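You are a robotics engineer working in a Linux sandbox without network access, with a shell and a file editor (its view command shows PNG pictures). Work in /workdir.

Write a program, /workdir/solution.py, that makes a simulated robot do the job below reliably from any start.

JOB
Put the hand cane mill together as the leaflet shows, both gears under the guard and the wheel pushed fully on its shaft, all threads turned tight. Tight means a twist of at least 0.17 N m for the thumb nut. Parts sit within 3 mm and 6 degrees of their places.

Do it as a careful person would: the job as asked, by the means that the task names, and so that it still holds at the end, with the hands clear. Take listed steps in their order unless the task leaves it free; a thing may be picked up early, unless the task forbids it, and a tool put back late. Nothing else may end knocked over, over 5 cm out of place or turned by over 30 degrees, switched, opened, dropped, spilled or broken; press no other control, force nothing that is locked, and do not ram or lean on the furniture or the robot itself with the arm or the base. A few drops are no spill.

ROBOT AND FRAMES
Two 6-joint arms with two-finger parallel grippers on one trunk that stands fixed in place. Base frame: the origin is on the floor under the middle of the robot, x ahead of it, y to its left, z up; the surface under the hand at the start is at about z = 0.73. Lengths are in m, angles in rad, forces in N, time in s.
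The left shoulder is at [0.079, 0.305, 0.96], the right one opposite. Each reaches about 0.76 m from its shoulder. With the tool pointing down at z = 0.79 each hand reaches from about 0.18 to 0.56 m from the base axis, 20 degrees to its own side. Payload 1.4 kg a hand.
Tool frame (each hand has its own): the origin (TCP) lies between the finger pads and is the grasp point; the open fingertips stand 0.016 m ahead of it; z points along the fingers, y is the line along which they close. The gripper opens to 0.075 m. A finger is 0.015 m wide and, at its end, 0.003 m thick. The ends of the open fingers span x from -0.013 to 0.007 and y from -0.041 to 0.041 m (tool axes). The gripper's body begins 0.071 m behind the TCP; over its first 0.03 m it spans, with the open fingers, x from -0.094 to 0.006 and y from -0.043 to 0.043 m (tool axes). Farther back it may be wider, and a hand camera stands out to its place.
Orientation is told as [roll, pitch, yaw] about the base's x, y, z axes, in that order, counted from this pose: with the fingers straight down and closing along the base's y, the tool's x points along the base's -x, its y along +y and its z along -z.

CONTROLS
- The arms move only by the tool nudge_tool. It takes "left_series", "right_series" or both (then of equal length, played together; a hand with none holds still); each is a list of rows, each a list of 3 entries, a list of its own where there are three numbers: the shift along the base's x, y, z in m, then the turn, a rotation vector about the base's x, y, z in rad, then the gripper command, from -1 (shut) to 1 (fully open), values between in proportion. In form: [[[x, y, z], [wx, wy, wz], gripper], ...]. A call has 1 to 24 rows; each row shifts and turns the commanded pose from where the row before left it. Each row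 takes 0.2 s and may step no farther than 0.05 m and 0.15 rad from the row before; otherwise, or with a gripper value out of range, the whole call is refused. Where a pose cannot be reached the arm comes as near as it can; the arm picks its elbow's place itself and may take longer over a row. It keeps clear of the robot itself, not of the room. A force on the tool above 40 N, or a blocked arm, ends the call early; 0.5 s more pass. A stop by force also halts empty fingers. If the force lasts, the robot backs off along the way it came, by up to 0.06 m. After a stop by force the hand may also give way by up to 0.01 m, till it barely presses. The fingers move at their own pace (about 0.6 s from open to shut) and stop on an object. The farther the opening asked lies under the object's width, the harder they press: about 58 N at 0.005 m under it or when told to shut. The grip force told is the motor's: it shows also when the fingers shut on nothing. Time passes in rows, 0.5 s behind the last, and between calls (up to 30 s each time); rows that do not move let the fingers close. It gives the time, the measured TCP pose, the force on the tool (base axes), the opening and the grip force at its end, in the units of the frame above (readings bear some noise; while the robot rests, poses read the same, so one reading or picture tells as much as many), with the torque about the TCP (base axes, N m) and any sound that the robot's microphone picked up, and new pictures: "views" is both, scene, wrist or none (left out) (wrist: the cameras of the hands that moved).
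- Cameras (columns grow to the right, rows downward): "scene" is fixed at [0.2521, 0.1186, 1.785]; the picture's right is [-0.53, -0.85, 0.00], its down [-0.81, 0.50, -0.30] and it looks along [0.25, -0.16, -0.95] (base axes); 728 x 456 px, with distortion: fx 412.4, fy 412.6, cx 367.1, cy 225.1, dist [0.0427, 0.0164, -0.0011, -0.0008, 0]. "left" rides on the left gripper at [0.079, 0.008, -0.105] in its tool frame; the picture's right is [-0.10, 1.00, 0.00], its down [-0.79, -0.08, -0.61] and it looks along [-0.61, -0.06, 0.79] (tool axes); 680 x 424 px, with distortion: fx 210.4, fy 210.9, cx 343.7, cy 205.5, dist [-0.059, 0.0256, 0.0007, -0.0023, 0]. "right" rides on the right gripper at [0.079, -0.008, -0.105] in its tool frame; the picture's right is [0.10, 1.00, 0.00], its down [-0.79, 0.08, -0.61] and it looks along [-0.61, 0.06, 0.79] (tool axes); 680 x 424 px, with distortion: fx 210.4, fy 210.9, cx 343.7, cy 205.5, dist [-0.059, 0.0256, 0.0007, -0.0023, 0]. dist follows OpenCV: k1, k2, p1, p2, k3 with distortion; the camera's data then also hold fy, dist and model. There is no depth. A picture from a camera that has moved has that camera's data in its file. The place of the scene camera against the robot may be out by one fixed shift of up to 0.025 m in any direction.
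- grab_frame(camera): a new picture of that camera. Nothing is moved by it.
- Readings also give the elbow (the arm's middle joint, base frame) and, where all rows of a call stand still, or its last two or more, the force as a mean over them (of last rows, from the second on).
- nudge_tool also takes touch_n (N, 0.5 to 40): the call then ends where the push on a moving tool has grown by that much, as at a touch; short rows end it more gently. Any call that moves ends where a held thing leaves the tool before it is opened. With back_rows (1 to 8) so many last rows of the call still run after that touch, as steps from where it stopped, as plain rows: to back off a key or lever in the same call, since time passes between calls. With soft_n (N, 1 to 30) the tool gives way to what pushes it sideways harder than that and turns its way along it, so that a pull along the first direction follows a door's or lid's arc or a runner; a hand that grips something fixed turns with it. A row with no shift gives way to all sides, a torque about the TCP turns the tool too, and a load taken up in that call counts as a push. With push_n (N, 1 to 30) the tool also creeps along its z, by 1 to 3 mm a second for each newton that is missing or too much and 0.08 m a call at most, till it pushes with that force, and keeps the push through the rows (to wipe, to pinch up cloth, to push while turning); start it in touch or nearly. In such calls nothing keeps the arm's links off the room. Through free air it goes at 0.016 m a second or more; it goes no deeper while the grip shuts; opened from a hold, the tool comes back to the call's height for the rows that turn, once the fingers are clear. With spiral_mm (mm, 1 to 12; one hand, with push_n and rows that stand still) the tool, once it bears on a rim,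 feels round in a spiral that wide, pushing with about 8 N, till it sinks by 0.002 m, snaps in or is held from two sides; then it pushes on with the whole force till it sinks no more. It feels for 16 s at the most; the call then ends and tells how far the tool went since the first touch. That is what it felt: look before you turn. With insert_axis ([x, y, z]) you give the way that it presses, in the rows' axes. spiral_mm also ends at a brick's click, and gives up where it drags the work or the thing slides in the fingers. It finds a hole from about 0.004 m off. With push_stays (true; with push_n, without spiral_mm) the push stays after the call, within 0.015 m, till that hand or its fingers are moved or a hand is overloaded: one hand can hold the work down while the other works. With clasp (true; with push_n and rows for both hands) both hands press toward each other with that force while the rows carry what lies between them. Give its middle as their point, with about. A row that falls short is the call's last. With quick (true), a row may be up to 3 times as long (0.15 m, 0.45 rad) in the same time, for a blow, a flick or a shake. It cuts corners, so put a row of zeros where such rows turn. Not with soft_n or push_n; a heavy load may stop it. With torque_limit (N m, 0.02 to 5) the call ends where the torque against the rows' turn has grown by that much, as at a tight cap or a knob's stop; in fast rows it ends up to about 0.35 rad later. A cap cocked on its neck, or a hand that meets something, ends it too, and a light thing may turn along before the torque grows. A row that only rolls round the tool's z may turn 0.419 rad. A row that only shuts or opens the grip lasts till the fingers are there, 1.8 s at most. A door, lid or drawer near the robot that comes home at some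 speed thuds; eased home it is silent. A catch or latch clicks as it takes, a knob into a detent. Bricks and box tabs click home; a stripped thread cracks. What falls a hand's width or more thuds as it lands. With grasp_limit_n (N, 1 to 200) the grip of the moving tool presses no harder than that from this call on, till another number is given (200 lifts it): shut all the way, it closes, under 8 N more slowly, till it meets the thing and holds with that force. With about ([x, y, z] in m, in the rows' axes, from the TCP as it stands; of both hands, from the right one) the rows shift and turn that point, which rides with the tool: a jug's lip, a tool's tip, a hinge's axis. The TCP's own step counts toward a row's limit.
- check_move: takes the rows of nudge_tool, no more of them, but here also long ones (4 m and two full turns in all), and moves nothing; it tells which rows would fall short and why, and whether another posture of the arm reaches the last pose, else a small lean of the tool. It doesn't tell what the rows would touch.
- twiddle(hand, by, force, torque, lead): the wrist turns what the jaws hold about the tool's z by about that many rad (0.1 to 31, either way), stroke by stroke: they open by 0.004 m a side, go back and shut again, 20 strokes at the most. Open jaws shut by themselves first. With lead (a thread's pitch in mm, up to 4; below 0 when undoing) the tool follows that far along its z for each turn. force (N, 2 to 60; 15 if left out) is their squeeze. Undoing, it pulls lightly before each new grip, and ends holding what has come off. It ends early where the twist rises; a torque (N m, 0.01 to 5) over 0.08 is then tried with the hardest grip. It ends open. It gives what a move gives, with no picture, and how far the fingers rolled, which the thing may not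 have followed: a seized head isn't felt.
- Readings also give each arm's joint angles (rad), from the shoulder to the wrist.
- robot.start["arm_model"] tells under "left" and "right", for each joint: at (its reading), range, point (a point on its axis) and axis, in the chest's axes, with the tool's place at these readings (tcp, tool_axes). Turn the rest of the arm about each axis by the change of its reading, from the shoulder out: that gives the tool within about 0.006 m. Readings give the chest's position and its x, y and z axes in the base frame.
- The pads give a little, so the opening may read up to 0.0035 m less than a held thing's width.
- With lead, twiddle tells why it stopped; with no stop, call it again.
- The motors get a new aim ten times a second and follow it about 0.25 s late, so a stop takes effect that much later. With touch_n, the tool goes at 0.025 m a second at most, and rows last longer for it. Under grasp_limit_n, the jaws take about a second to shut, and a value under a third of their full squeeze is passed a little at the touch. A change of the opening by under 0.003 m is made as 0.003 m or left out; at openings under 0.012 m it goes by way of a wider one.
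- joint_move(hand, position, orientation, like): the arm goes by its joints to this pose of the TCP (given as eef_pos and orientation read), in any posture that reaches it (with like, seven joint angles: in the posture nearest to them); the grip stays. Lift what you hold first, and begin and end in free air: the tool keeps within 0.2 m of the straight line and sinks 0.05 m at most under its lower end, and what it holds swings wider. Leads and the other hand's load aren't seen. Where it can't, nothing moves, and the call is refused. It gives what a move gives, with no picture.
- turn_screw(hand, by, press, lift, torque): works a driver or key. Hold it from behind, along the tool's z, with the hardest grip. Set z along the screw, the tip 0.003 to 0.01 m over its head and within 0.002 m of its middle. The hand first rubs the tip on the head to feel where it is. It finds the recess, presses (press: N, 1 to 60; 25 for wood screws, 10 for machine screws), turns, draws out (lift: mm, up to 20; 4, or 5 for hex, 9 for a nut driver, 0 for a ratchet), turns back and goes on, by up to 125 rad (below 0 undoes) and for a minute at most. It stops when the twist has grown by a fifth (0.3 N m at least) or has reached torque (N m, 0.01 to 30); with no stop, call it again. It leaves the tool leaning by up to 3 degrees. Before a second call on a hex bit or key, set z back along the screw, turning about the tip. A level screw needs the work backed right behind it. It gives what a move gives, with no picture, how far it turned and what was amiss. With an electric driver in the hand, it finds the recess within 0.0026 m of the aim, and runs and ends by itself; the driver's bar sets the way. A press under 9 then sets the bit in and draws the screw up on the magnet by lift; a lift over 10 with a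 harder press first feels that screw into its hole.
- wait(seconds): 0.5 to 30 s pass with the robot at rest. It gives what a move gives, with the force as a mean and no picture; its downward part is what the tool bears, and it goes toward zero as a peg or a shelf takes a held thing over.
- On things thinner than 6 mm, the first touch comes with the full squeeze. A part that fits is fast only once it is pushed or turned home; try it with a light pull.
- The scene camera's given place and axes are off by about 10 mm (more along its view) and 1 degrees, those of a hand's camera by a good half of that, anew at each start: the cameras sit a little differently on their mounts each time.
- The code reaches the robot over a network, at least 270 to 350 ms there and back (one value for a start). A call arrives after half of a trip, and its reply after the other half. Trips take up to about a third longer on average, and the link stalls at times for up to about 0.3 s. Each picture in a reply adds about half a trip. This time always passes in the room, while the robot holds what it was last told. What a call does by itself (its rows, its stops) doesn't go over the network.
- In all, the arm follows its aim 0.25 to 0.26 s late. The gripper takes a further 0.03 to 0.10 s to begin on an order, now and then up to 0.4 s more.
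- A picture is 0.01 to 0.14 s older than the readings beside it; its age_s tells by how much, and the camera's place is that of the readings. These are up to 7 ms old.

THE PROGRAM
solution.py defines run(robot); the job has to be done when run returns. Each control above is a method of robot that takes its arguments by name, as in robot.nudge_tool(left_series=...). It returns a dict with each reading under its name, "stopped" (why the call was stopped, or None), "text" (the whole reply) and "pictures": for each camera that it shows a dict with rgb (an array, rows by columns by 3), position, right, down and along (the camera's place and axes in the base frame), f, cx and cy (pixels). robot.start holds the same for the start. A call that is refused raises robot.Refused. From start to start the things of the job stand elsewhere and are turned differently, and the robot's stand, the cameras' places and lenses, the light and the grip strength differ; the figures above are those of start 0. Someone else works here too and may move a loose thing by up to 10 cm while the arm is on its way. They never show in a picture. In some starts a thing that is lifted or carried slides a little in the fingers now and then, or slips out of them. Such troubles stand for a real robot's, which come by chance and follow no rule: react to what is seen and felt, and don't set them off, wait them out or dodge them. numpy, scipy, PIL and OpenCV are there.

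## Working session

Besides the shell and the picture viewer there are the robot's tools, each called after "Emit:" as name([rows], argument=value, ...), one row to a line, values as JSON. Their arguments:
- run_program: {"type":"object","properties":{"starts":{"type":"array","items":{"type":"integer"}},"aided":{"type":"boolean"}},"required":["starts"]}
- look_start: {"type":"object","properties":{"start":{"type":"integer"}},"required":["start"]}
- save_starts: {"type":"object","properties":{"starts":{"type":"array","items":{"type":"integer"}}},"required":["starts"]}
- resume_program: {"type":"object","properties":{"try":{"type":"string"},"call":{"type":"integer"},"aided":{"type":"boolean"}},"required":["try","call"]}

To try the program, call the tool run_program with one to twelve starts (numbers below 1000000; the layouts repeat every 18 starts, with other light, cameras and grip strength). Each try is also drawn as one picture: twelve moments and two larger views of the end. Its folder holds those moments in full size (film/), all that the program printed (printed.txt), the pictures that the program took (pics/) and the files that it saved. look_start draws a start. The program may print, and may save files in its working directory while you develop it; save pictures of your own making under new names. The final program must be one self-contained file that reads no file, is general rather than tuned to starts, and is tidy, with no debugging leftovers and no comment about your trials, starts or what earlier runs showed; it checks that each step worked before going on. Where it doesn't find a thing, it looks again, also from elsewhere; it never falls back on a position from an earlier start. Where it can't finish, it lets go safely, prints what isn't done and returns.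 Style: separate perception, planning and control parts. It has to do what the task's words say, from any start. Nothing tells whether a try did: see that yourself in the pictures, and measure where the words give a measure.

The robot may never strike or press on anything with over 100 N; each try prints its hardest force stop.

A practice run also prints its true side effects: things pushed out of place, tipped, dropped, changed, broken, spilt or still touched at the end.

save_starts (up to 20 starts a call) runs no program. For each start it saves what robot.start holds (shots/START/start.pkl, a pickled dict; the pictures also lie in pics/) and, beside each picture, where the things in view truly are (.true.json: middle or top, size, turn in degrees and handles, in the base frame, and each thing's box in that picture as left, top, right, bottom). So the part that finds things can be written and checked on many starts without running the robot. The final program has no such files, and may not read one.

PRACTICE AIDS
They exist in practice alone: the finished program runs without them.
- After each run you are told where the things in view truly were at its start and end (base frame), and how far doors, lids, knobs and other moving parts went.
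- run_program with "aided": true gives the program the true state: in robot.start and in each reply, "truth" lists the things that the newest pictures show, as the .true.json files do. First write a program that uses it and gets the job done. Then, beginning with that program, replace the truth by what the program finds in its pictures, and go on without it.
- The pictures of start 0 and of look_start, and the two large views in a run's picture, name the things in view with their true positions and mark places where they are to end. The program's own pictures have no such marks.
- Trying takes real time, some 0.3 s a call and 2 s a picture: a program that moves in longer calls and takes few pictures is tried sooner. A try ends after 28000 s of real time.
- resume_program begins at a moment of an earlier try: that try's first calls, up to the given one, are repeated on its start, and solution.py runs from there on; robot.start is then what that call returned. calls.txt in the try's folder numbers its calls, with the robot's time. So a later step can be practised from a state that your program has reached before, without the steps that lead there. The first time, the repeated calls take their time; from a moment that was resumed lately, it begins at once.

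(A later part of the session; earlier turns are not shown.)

```bash
cd /workdir && cat src/g_planner.py
```

```text
# ======================================================================================
# Planning: free space
# ======================================================================================
ATTITUDES = np.array([turns(Z, azimuth * DEG) @ turns(Y, -tilt * DEG) @ TOOL_DOWN @ turns(Z, roll * DEG)
                      for tilt in range(0, 70, 11) for azimuth in range(0, 360, 20 if tilt else 360)
                      for roll in range(0, 360, 30 if tilt else 10)])


def hand_points(openings, fine):
    """Points on the hand, in the tool's frame, for each opening."""
    half = np.asarray(openings, float)[..., None, None] / 2 * Y
    rigid = np.vstack([PALM.skin(8 if fine else 18), CAMERA_STALK.skin(12 if fine else 22)])
    fingers = [shape.skin(5 if fine else 11) + side * half for shape, side in zip(FINGER_HULLS, (1, -1))]
    return np.concatenate(fingers + [np.broadcast_to(rigid, half.shape[:-2] + rigid.shape)], axis=-2)


class Space:
    """The solids that the robot keeps clear of, over the table and short of what stands behind the trays."""

    def __init__(self, solids, back=np.inf, floor=TABLE):
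        self.solids, self.back, self.floor = list(solids), back, floor
        corners = [apply(T, shape.vertices) for shape, T in self.solids]
        self.boxes = [np.float32([v.min(0) - FAR_ENOUGH, v.max(0) + FAR_ENOUGH]) for v in corners]

    def plus(self, solids):
        return Space(self.solids + list(solids), self.back, self.floor)

    def gap(self, points):
        """The least clearance of each set of points; points has the shape (sets, points, 3)."""
        gap = np.full(len(points), FAR_ENOUGH)
        if not len(points):
            return gap
        axes = np.ascontiguousarray(np.moveaxis(points, -1, 0), np.float32)
        low, high = axes.min(2).T, axes.max(2).T
        gap = np.minimum(gap, np.minimum(low[:, 2] - self.floor, self.back - high[:, 0]))
        for (shape, T), (a, b) in zip(self.solids, self.boxes):
            sets = np.flatnonzero((low < b).all(1) & (high > a).all(1) & (gap > -2 * MM))
            x, y, z = axes[:, sets]
            i, j = np.nonzero((x > a[0]) & (x < b[0]) & (y > a[1]) & (y < b[1]) & (z > a[2]) & (z < b[2]))
            if len(i):
                np.minimum.at(gap, sets[i], shape.distance(apply(inv(T), points[sets[i], j])))
        return gap

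    def hand_gap(self, tools, openings, fine=True):
        openings = np.broadcast_to(openings, len(tools))
        return np.concatenate([np.zeros(0)] + [
            self.gap(apply(tools[i:i + 200], hand_points(openings[i:i + 200], fine))) for i in range(0, len(tools), 200)])

    def arm_gap(self, chain, q):
        links = chain.links(q)
        return self.gap(np.concatenate([apply(links[k], ARM_LINKS[k].skin(28)) for k in (1, 2)], axis=1))


def free_space(world, tool=None, skip=()):
    """The space among the things that no hand holds; for a given tool, also around the other arm and its load."""
    solids = [(body.kind.shape, body.pose) for body in world.known()
              if body not in skip and not (body.held and tool in (None, body.parent))]
    solids += [solid for other in world.tools.values() if tool not in (None, other) for solid in other.solids()]
    back = max((apply(tray.pose, tray.kind.shape.vertices)[:, 0].max() for tray in world.trays if not tray.lost), default=0.7)
    return Space(solids + [(ROBOT_BEAM, SAME)], back + 0.035)


def beside_parked(space, arms):
    """For each arm, the space that is left to it while the other is parked."""
    return [space.plus(solid for other in arms if other is not arm for solid in other.tool.solids(other.tool.home))
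            for arm in arms]


class Ground:
    """The bare table top between the trays' outer edges, as a map of distances from what stands on it."""
    CELL = 2 * MM
    CORNER = np.array([0.1, -0.9])

    def __init__(self, space, trays):
        edges = np.vstack([apply(tray.pose, tray.kind.shape.vertices) for tray in trays])[:, 1]
        (x0, y0), (x1, y1) = self._cells(np.array([[NEAR_EDGE, edges.min() + 0.02], [space.back, edges.max() - 0.02]]))
        bare = np.zeros((900, 450), np.uint8)
        bare[y0:y1, x0:x1] = 1
        for shape, T in space.solids:
            corners = apply(T, shape.vertices)
            if corners[:, 2].min() < TABLE + 0.04:
                cv2.fillConvexPoly(bare, cv2.convexHull(self._cells(corners)), 0)
        self.distances = self.CELL * (cv2.distanceTransform(bare, cv2.DIST_L2, 5)
                                      - cv2.distanceTransform(1 - bare, cv2.DIST_L2, 5))

    def _cells(self, points):
        return np.clip(np.round((points[..., :2] - self.CORNER) / self.CELL), 0, [449, 899]).astype(np.int32)

    def room(self, points):
        cells = self._cells(points)
        return self.distances[cells[..., 1], cells[..., 0]]

    def spots(self, radius, count=10):
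        """Well spread places with room for a thing of that radius and for the fingers."""
        grid = ground((NEAR_EDGE, 0.62), (-0.5, 0.51), 0.01)
        grid = grid[self.room(grid) > radius + 0.016]
        spots, apart = [], np.full(len(grid), 0.11)
        while len(spots) < count and apart.max(initial=0) > 0.04:
            spots.append(grid[np.argmax(apart - 0.15 * norm((grid - (0.34, 0, TABLE)) * (2, 0.6, 0)))])
            apart = np.minimum(apart, norm(grid - spots[-1]))
        return spots


def line(T, shift, spacing=0.016):
    """Poses along a straight way that starts shift away from T and ends at T."""
    return shifted(T, np.linspace(1, 0, int(np.ceil(norm(shift) / spacing)) + 1)[:, None] * shift)


def polyline(T, shifts):
    """Poses along a way that leads through the shifts from T and ends at T."""
    corners = np.vstack([shifts, np.zeros(3)])
    return np.concatenate([line(shifted(T, b), a - b)[:-1] for a, b in zip(corners, corners[1:])] + [T[None]])


def posture_line(q0, q1, spacing=0.035):
    return q0 + np.linspace(0, 1, int(abs(q1 - q0).max() / spacing) + 2)[:, None] * (q1 - q0)


def find_path(chain, space, start, goal, opening, load, margin=16 * MM):
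    """Postures from start to goal that keep the arm and its load (points in the tool's frame) clear, or None."""
    points = np.vstack([hand_points(opening, False), load])

    def gaps(q):
        return np.minimum(space.gap(apply(chain.tool(q), points)), space.arm_gap(chain, q))

    ends = np.array([start, goal])
    allowance = gaps(ends) - 2.5 * MM
    marks = apply(chain.tool(ends), [(0, 0, 0), (0, 0, -0.12)])

    def free(a, b):
        q = posture_line(a, b)
        away = norm(apply(chain.tool(q), [(0, 0, 0), (0, 0, -0.12)])[:, None] - marks).min(2)
        need = np.minimum((allowance + 0.25 * np.maximum(away - 6 * MM, 0)).min(1), margin)
        return all((gaps(q[k::3]) >= need[k::3]).all() for k in (1, 2, 0))

    if free(start, goal):
        return [start, goal]
    raise_arm = np.array([0, -1.0, 0.35, 0.65, 0, 0])
    trees = [[[start]], [[goal]]]
    for attempt in range(400):
        side = attempt % 2
        level = min(attempt / 40, 1.0)
        branch = trees[side][0 if attempt < 30 else RANDOM.integers(len(trees[side]))]
        via = (branch[-1] + (ends[1 - side] - branch[-1]) * RANDOM.choice([0, 0.15, 0.3, 0.5])
               + raise_arm * RANDOM.uniform(0.06, 0.25 + 0.5 * level)
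               + RANDOM.standard_normal(6) * RANDOM.uniform(0, 0.4) * level ** 2)
        via = np.clip(via, chain.low + 5 * DEG, chain.high - 5 * DEG)
        if not free(branch[-1], via):
            continue
        trees[side].append(branch + [via])
        for other in sorted(trees[1 - side], key=lambda b: len(b) + norm(b[-1] - via))[:4]:
            if free(via, other[-1]):
                path = branch + [via] + other[::-1]
                return path[::-1] if side else path
    return None


def way_out(chain, space, T, openings, back=Z):
    """The opening, and the straight shift between T and the free air, with which the empty hand is clearest."""
    options = []
    steps = np.arange(0, 0.15, 0.008)
    for direction in (back, -T[:3, 2], unit(back - T[:3, 2]), Z):
        tools = shifted(T, steps[:, None] * direction)
        within = np.cumprod(chain.room(chain.solve(tools)).min(1) > 3 * DEG).sum()
        for opening in openings if within > 3 else ():
            gaps = space.hand_gap(tools[:within], opening)
            gaps[0] = space.hand_gap(tools[[0] * 4], np.linspace(openings[-1], opening, 4)).min()
            end = 3 + np.argmax(np.minimum(gaps[3:], 13 * MM) - 0.02 * abs(steps[3:within] - 0.04))
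            least = np.minimum(gaps[:end + 1], 6 * MM)
            options.append((least.min() + 0.3 * least.mean() + 0.2 * min(gaps[end], 13 * MM) - 0.004 * steps[end]
                            - 1e-5 * len(options), opening, steps[end] * direction))
    return max(options, key=lambda option: option[0])[1:] if options else (openings[-1], np.zeros(3))


def lifting_way(space, shape, T, leads):
    """The way, ending at T, along which a thing best comes free: straight up, or through the shifts in leads."""
    def merit_of(way):
        gaps = space.gap(apply(way, shape.skin(6)))
        return min(gaps[0], 8 * MM) + 3 * min(gaps[:-1].min() + 2 * MM, 0) - 1e-5 * len(way)

    return max([line(T, height * Z) for height in (0.04, 0.07, 0.1, 0.13)] + [polyline(T, leads)] * bool(len(leads)), key=merit_of)


def viewpoints(arms, space, point, standoff, used=()):
    """Yields arms with free tool poses, best first, whose cameras have a clear and new view of the point."""
    R, far = np.tile(ATTITUDES, (4, 1, 1)), np.repeat([1, 1.4, 1.9, 2.6], len(ATTITUDES))
    tools = pose(point - R[:, :, 2] * (standoff * far)[:, None], R)
    eyes = apply(tools, [EYE])[:, 0]
    rays = unit(point - eyes)
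    worth = 1.5 * np.log(far) + ramp(-rays[:, 2], 0.8, 0.4) + sum(2 * ramp(rays @ ray, 0.75, 1) for ray in used)
    postures = [arm.chain.solve(tools) for arm in arms]
    costs = np.array([worth + arm.chain.strain(q) + 0.15 * np.nan_to_num(norm(q - arm.tool.q))
                      for arm, q in zip(arms, postures)])
    for a, k in zip(*np.unravel_index(np.argsort(costs, axis=None)[:600], costs.shape)):
        if (np.isfinite(costs[a, k]) and space.hand_gap(tools[k:k + 1], FULL_OPENING, False)[0] > 20 * MM
                and space.arm_gap(arms[a].chain, postures[a][k:k + 1])[0] > 20 * MM):
            solids = [(shape, shifted(T, -eyes[k])) for shape, T in space.solids]
            if first_hits(solids, rays[k:k + 1])[0][0] > norm(point - eyes[k]) - 0.03:
                yield arms[a], tools[k]


# ======================================================================================
# Planning: grasps and regrasps
# ======================================================================================
SITE_X, SITE_YAW = 0.34, -60 * DEG


class Grasps:
    """All the ways in which the hand can hold one kind of thing: tool poses in its frame, with widths and costs.

    They are sorted into families: grasps that are the same but for a symmetry of the thing.
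    """
    known = {}

    @classmethod
    def of(cls, kind):
        if kind not in cls.known:
            cls.known[kind] = cls(kind)
        return cls.known[kind]

    def __init__(self, kind):
        around = turns(Y, np.arange(0, 360, 6) * DEG)
        around = np.concatenate([around, HALF_TURNS['z'] @ around])
        R = np.concatenate([aligning(Y, grip.axis) @ around for grip in kind.grips])
        centres, _, widths, costs = (np.repeat(np.array(v), len(around), axis=0) for v in zip(*kind.grips))
        poses = pose(centres - R @ PAD, R)
        keep = np.flatnonzero(Space([(kind.shape, SAME)], floor=-np.inf).hand_gap(poses, ajar(widths), False) > 0.8 * MM)
        family = self._families(kind, poses[keep])
        keep = keep[np.argsort(family)]
        self.family = np.unique(np.sort(family), return_inverse=True)[1]
        self.starts = np.flatnonzero(np.diff(self.family, prepend=-1))
        self.poses, self.widths = poses[keep], widths[keep]
        pad = np.array(list(itertools.product(np.linspace(-7, 6, 6), [0], np.linspace(-10, 12, 9)))) * MM
        depth = np.maximum(self.widths / 2 - 1.2 * MM, 0)[:, None, None] * Y
        touch = np.min([kind.shape.contains(apply(self.poses, pad + side * depth).reshape(-1, 3))
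                        .reshape(len(keep), -1).mean(1) for side in (1, -1)], axis=0)
        lever = norm(np.cross(centres[keep] - kind.shape.middle, R[keep, :, 1]))
        self.costs = costs[keep] + ramp(touch, 0.6, 0.0) ** 2 + min(kind.mass, 0.5) * lever / 0.012

    @staticmethod
    def _families(kind, poses):
        def features(T):
            return (T[:, :3] * [1, 1, 1, 30]).reshape(len(T), -1)

        tree, family = cKDTree(features(poses)), np.arange(len(poses))
        for twin in kind.twins:
            distance, index = tree.query(features(twin @ poses), distance_upper_bound=0.02)
            family = np.where(np.isfinite(distance), np.minimum(family, index), family)
        return family

    def by_family(self, costs):
        return np.minimum.reduceat(costs, self.starts, axis=-1)


def ajar(width):
    """The least opening with which the fingers pass a thing of that width."""
    return np.clip(width + 7 * MM, 12.5 * MM, FULL_OPENING)


def clearance_cost(gap):
    return np.where(gap > 0.8 * MM, 3 * ramp(gap, 7 * MM, 0) ** 2 + 0.3 * ramp(gap, 15 * MM, 0), np.inf)


def posture_costs(chain, way, grasps):
    """Strain of the arm on a way of a thing with each grasp; inf where it cannot follow."""
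    cost = np.full(len(grasps), np.inf)
    downward = -grasps[:, :3, 2] @ way[-1, 2, :3]
    left = np.flatnonzero(downward > -0.15)
    q = chain.solve(way[-1] @ grasps[left])
    strain = chain.strain(q)
    left, q, strain = (v[np.isfinite(strain)] for v in (left, q, strain))
    far = chain.solve(way[0] @ grasps[left])
    cost[left] = np.where(abs(far - q).max(-1) < 1.2, np.maximum(strain, chain.strain(far)), np.inf)
    return cost + 0.3 * ramp(downward, 0.9, 0.0)


def way_gaps(chain, space, kind, way, grasps, widths):
    """The hand's clearance along a way of a thing, if it can also get out from where the way ends."""
    openings, ends = ajar(widths), way[-1] @ grasps
    gap = space.hand_gap(ends, openings, fine=False)
    for k, T in enumerate(way[::-1]):
        left = np.flatnonzero(gap > 0)
        tools = T @ grasps[left]
        gap[left] = np.minimum(gap[left], space.hand_gap(tools, openings[left]))
        if k in (0, len(way) - 1):
            gap[left] = np.minimum(gap[left], space.arm_gap(chain, chain.solve(tools)) - 6 * MM)
    space, shut_in = space.plus([(kind.shape, way[-1])]), gap > 0
    for directions in (np.tile(way_back(way), (len(ends), 1)), -ends[:, :3, 2]):
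        left = np.flatnonzero(shut_in)
        for distance in (0.032, 0.02, 0.01):
            left = left[space.hand_gap(shifted(ends[left], distance * directions[left]), openings[left], False) > 0.5 * MM]
        shut_in[left] = False
    return np.where(shut_in, -1, gap)


def way_back(way):
    return unit(way[-2, :3, 3] - way[-1, :3, 3])


def blindness(space, shape, T, grasps):
    """The share of a thing at T that other things hide from the hand's camera, for each grasp."""
    eyes = apply(T @ grasps, [EYE])[:, 0]
    return np.mean([first_hits([(solid, shifted(P, -point)) for solid, P in space.solids], unit(eyes - point))[0]
                    < norm(eyes - point) for point in apply(T, some_of(shape.marks[:, :3], 6))], axis=0)


# A goal is a way of a thing to where it is let go. If it is a seat, rest is where the thing belongs in the frame and
# mouth is its pose as it meets the seat.
Goal = namedtuple('Goal', 'way cost rest release mouth lean', defaults=[0.0, None, None, None, np.pi])
Leg = namedtuple('Leg', 'arm grasp width goal')


def seat_goals(seat, frame, rests):
    lead = np.array(seat.lead) * MM
    return [Goal(frame @ polyline(shifted(rest, release), lead - release), 0.5 * k, rest, release,
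                 frame @ shifted(rest, (seat.depth + 4) * MM * unit(lead[-1])), seat.lean * DEG)
            for rest in rests for k, release in enumerate(np.array(seat.release) * MM)]


def table_goals(kind, spots):
    """Ways to set a thing down; those on which it would stand tall and tippy cost more."""
    goals = []
    for bed in kind.beds:
        corners = apply(bed, kind.shape.vertices)
        feet = corners[corners[:, 2] < 0.3 * MM, :2]
        tippy = ramp(corners[:, 2].max() / (np.ptp(feet, axis=0).min() + MM), 2, 6)
        goals += [Goal(line(shifted(T, spot), 0.035 * Z), 0.7 * tippy)
                  for spot in spots for T in resting_turns(kind, [bed], 30 * DEG)]
    return goals


def hanging_goals(kind, T, spots):
    """Ways to put a thing down just as it hangs in the hand."""
    poses = pose(R=turns(Z, np.arange(0, 360, 30) * DEG) @ T[:3, :3])
    lowest = apply(poses[0], kind.shape.vertices)[:, 2].min()
    return [Goal(line(shifted(P, spot - np.r_[apply(P, kind.shape.middle)[:2], lowest]), 0.035 * Z)) for spot in spots for P in poses]


class Stops:
    """Goals of one thing, with the cost of each grasp there for each arm. Collisions are checked on demand."""

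    def __init__(self, arms, space, kind, goals, added=0.0):
        self.arms, self.kind, self.goals, self.grasps = arms, kind, goals, Grasps.of(kind)
        self.spaces = beside_parked(space, arms)
        poses, levels = self.grasps.poses, {}
        self.costs = np.full((len(arms), len(goals), len(poses)), np.inf, np.float32)
        for j, goal in enumerate(goals):
            T = goal.way[-1]
            key = tuple(T[2].round(5))
            if key not in levels:
                levels[key] = Space([]).hand_gap(T @ poses, self.grasps.widths, False) > 0.8 * MM
            usable = levels[key] & (-poses[:, :3, 2] @ (way_back(goal.way) @ T[:3, :3]) >= np.cos(goal.lean))
            for a, arm in enumerate(arms):
                self.costs[a, j, usable] = posture_costs(arm.chain, goal.way, poses[usable]) + goal.cost
            if goal.rest is not None:
                usable = np.isfinite(self.costs[:, j]).any(0)
                self.costs[:, j, usable] += 2 * blindness(space, kind.shape, goal.mouth, poses[usable]) ** 2
        self.costs += self.grasps.costs / 2 + added
        self.checked = np.zeros(self.costs.shape, bool)
        self.best = self.grasps.by_family(self.costs)

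    def member(self, a, j, family):
        members = np.flatnonzero(self.grasps.family == family)
        return members[self.costs[a, j, members].argmin()]

    def confirm(self, a, j, family, elsewhere):
        """Whether the family's best grasp is known to be free. If not, checks a batch of the most promising."""
        if self.checked[a, j, self.member(a, j, family)]:
            return True
        total = np.where(self.checked[a, j], np.inf, self.costs[a, j] + elsewhere[self.grasps.family])
        batch = np.argsort(total)[:min(16 + self.checked[a, j].sum(), np.isfinite(total).sum())]
        self.costs[a, j, batch] += clearance_cost(way_gaps(self.arms[a].chain, self.spaces[a], self.kind, self.goals[j].way,
                                                           self.grasps.poses[batch], self.grasps.widths[batch]))
        self.checked[a, j, batch] = True
        self.best[a, j] = self.grasps.by_family(self.costs[a, j])
        return False


class Router:
    """Finds how to bring a thing from where it lies to a goal, by way of regrasps on the table if need be."""
    LEG_COST = 3.0

    def __init__(self, arms, space, kind, lift, goals, spots, shunned=0.0):
        self.arms, self.space, self.kind, self.spots = arms, space, kind, spots
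        self.first = Stops(arms, space, kind, [Goal(lift)], shunned)
        self.last = Stops(arms, space, kind, goals)

    def first_leg(self):
        """The first leg of the cheapest route, or None."""
        cost, hops = self._search(self._direct)
        if cost > 2 * self.LEG_COST and np.isfinite(self.first.best).any() and self.kind.beds and self.spots:
            self.between = Stops(self.arms, self.space, self.kind, table_goals(self.kind, self.spots))
            cost, hops = min((cost, hops), self._search(self._by_stopovers), key=lambda route: route[0])
        self.cost, self.hops = cost, hops
        if not hops:
            return None
        a, family, _, (stops, j) = hops[0]
        grasps, goal = stops.grasps, stops.goals[j]
        taken, left = self.first.member(a, 0, family), stops.member(a, j, family)
        twin = grasps.poses[left] @ inv(grasps.poses[taken])
        goal = goal._replace(way=goal.way @ twin, rest=None if goal.rest is None else goal.rest @ twin)
        return Leg(self.arms[a], grasps.poses[taken], grasps.widths[taken], goal)

    def _direct(self):
        total = self.first.best + self.last.best
        a, j, family = np.unravel_index(total.argmin(), total.shape)
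        return total[a, j, family], [(a, family, (self.first, 0), (self.last, j))]

    def _by_stopovers(self):
        table, finish = self.between.best, self.last.best.min(1)
        holding, trail, best = self.first.best[:, 0], [], (np.inf, [])
        for depth in (1, 2, 3):
            arrive = (holding[:, None] + table).transpose(1, 0, 2).reshape(table.shape[1], -1)
            regrasp = (arrive.min(1) + self.LEG_COST)[None, :, None] + table
            holding = regrasp.min(1)
            trail.append((arrive.argmin(1), regrasp.argmin(1)))
            total = holding + finish
            if total.min() < best[0]:
                a, family = np.unravel_index(total.argmin(), total.shape)
                target, hops = (self.last, self.last.best[a, :, family].argmin()), []
                for came_with, taken_from in trail[::-1]:
                    origin = (self.between, taken_from[a, family])
                    hops.append((a, family, origin, target))
                    target, (a, family) = origin, np.unravel_index(came_with[origin[1]], total.shape)
                best = total.min(), [(a, family, (self.first, 0), target)] + hops[::-1]
            if best[0] < (depth + 2) * self.LEG_COST:
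                break
        return best

    @staticmethod
    def _search(cheapest):
        """Checks the cheapest route for collisions, batch by batch, until it has passed all checks."""
        for _ in range(500):
            cost, hops = cheapest()
            if not np.isfinite(cost):
                break
            visits = [(a, family, here, there) for a, family, *ends in hops for here, there in (ends, ends[::-1])]
            visits.sort(key=lambda visit: len(visit[2][0].goals))
            if all(stops.confirm(a, j, family, other.best[a, k]) for a, family, (stops, j), (other, k) in visits):
                return cost, hops
        return np.inf, []


def work_site(floor):
    """A place for the frame near the robot's middle, turned so that the hands reach all its seats."""
    sites = np.array([flat_pose(SITE_X, y, TABLE, SITE_YAW) for y in sorted(np.arange(-0.2, 0.2, 0.01), key=abs)])
    return sites[np.minimum(floor.room(apply(sites, FRAME.shape.skin(10))).min(1), 0.015).argmax()]


def frame_path(floor, start, goal):
    """Poses by which the frame can go over the bare table from start to goal, as short and as clear as can be."""
    outline = thinned(FRAME.shape.skin(8) * (1, 1, 0), 0.008)
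    outline = outline[(abs(outline[:, :2]) > FRAME.shape.high[:2] - 4 * MM).any(1)]
    first = np.r_[start[:2, 3], heading(start)]
    last = np.r_[goal[:2, 3], first[2] + wrap(heading(goal) - first[2])]
    shares = np.linspace(0, 1, 14)[1:, None]
    vias, spread = np.array([first + (last - first) * k / 4 for k in (1, 2, 3)]), np.array([0.07, 0.06, 0.6])
    for _ in range(12):
        tries = vias + RANDOM.standard_normal((200, 3, 3)) * spread * np.linspace(0, 1, 200)[:, None, None]
        corners = np.concatenate([np.tile(first, (200, 1, 1)), tries, np.tile(last, (200, 1, 1))], axis=1)
        ways = (corners[:, :-1, None] + np.diff(corners, axis=1)[:, :, None] * shares).reshape(200, -1, 3)
        poses = pose(np.dstack([ways[..., :2], np.full(ways.shape[:2], TABLE)]), turns(Z, ways[..., 2]))
        lengths = norm(np.diff(ways, axis=1, prepend=corners[:, :1]) * (1, 1, 0.1))
        crowding = np.maximum(0.022 - floor.room(apply(poses, outline)).min(-1), 0) / 0.02
        turning = abs(np.diff(ways[..., 2], prepend=first[2])) * ramp(abs(ways[..., 0] - 0.39), 0.03, 0.2)
        best = np.argmin((lengths * (1 + 12 * crowding ** 2 + 3 * lengths) + 0.15 * turning).sum(1))
        vias, spread = tries[best], 0.75 * spread
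    return np.concatenate([start[None], poses[best]])


def carrying_legs(arms, space, path):
    """For each arm a grasp on a post, such that together they carry the frame as far along the path as they can."""
    grasps, options = Grasps.of(FRAME), []
    usable = np.flatnonzero((grasps.poses[:, 2, 2] < -0.3)
                            & (Space([(FRAME.shape, SAME)], floor=-1).hand_gap(grasps.poses, grasps.widths + 0.014) > 4 * MM))
    poses, widths = grasps.poses[usable], grasps.widths[usable] + 0.02
    strains = []
    for arm in arms:
        q = arm.chain.solve(path[:, None] @ poses)
        strain = np.maximum(arm.chain.strain(q), arm.chain.strain(arm.chain.solve(shifted(path[:, None] @ poses, 0.035 * Z))))
        strain[1:][~(abs(np.diff(q, axis=0)).max(-1) < 0.5)] = np.inf
        strains.append(np.maximum.accumulate(strain))
    counts = np.minimum((strains[0] < 1.3).sum(0)[:, None], (strains[1] < 1.3).sum(0))
    done = np.r_[0, np.cumsum([norm(step_between(A, B) * (1, 1, 0, 0, 0, 0.15)) for A, B in zip(path, path[1:])])]
    left, right = np.indices(counts.shape)
    middles = (poses[left, :2, 3] + poses[right, :2, 3]) / 2
    costs = (30 * (done[-1] - done[counts - 1]) + 2 * (counts < len(path)) + 20 * norm(middles)
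             + strains[0][counts - 1, left] + strains[1][counts - 1, right] + 2 * (poses[left, 2, 2] + poses[right, 2, 2]))
    costs[(counts < 4) | (abs(middles[..., 0]) > 0.02)] = np.inf
    apart = {}
    for i, j in zip(*np.unravel_index(np.argsort(costs, axis=None)[:np.isfinite(costs).sum()], costs.shape)):
        if i not in apart:
            hand = Space(hand_solids(poses[i], widths[i], FINGER_HULLS) + [(CAMERA_STALK, poses[i])], floor=-1)
            apart[i] = np.isfinite(costs[i])
            apart[i][apart[i]] = hand.hand_gap(poses[apart[i]], widths[apart[i]], False) > 0.02
        way = path[:counts[i, j]]
        if apart[i][j] and _clear_together(arms, space, way, poses[[i, j]], widths[[i, j]]):
            return [Leg(arm, poses[g], grasps.widths[usable[g]], Goal(way)) for arm, g in zip(arms, (i, j))]
    return None


def _clear_together(arms, space, way, grasps, openings):
    for T in way[np.linspace(len(way) - 1, 0, 5).astype(int)]:
        postures = [arm.chain.solve(T @ grasp) for arm, grasp in zip(arms, grasps)]
        for this, other in ((0, 1), (1, 0)):
            links = list(zip(ARM_LINKS, arms[other].chain.links(postures[other])))
            room = space.plus(links[1:])
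            if min(room.hand_gap((T @ grasps[this])[None], openings[this], False)[0],
                   room.arm_gap(arms[this].chain, postures[this][None])[0]) < 0.015:
                return False
    return True


def pushing_pose(arms, space, shape, target, point, direction, across, opening, distance):
    """The arm, and the pose of its hand, that ends a push at a point of a thing that has then come to target.

    The fingertips stand side by side along across.
    """
    ahead = np.c_[np.cross(across, direction), across, direction]
    tilted = turns(across, np.arange(-75, 76, 5) * DEG) @ ahead
    R = np.concatenate([tilted, tilted @ HALF_TURNS['z']])
    tools = pose(point - R @ FINGERTIP, R)
    costs = np.array([np.maximum(*(arm.chain.strain(arm.chain.solve(shifted(tools, -d * direction))) for d in (0, distance)))
                      + 0.1 * np.nan_to_num(norm(arm.chain.solve(tools) - arm.tool.q)) for arm in arms])
    costs += 2 * (1 - R[:, :, 2] @ unit(direction - Z))
    thing, backs = Space([(shape, target)], floor=-np.inf), np.arange(0, 14, 0.5) * MM
    for a, k in zip(*np.unravel_index(np.argsort(costs, axis=None)[:np.isfinite(costs).sum()], costs.shape)):
        clear = thing.hand_gap(shifted(tools[k], -backs[:, None] * direction), opening) > 0
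        T = shifted(tools[k], -backs[clear.argmax()] * direction)
        if clear.any() and space.hand_gap(line(T, -distance * direction, 0.008), opening).min() > 2 * MM:
            return arms[a], T
    return None, None


def reachable_goal(arm, space, kind, goals, grasp, width):
    """A good one of the goals for a thing that is already in the hand, or None."""
    costs = np.array([goal.cost + 0.2 * RANDOM.random() + posture_costs(arm.chain, goal.way, grasp[None])[0] for goal in goals])
    for j in np.argsort(costs)[:np.isfinite(costs).sum()]:
        goal = goals[j]
        if (-(goal.way[-1] @ grasp)[:3, 2] @ way_back(goal.way) > np.cos(min(goal.lean + 3 * DEG, np.pi))
                and way_gaps(arm.chain, space, kind, goal.way, grasp[None], np.array([width]))[0] > 0):
            return goal
    return None


def twisting_pose(arms, point):
    """The arm and the pose, pointing straight down with its pads at the point, that leave the wrist most room to roll."""
    tools = pose(point + PAD, turns(Z, np.arange(0, 360, 5) * DEG) @ TOOL_DOWN)
    postures = [arm.chain.solve(tools) for arm in arms]
    costs = np.array([arm.chain.strain(q) + np.nan_to_num(abs(q[:, 5]) + 0.2 * norm(q - arm.tool.q))
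                      for arm, q in zip(arms, postures)])
    a, k = np.unravel_index(costs.argmin(), costs.shape)
    return arms[a], tools[k]
```

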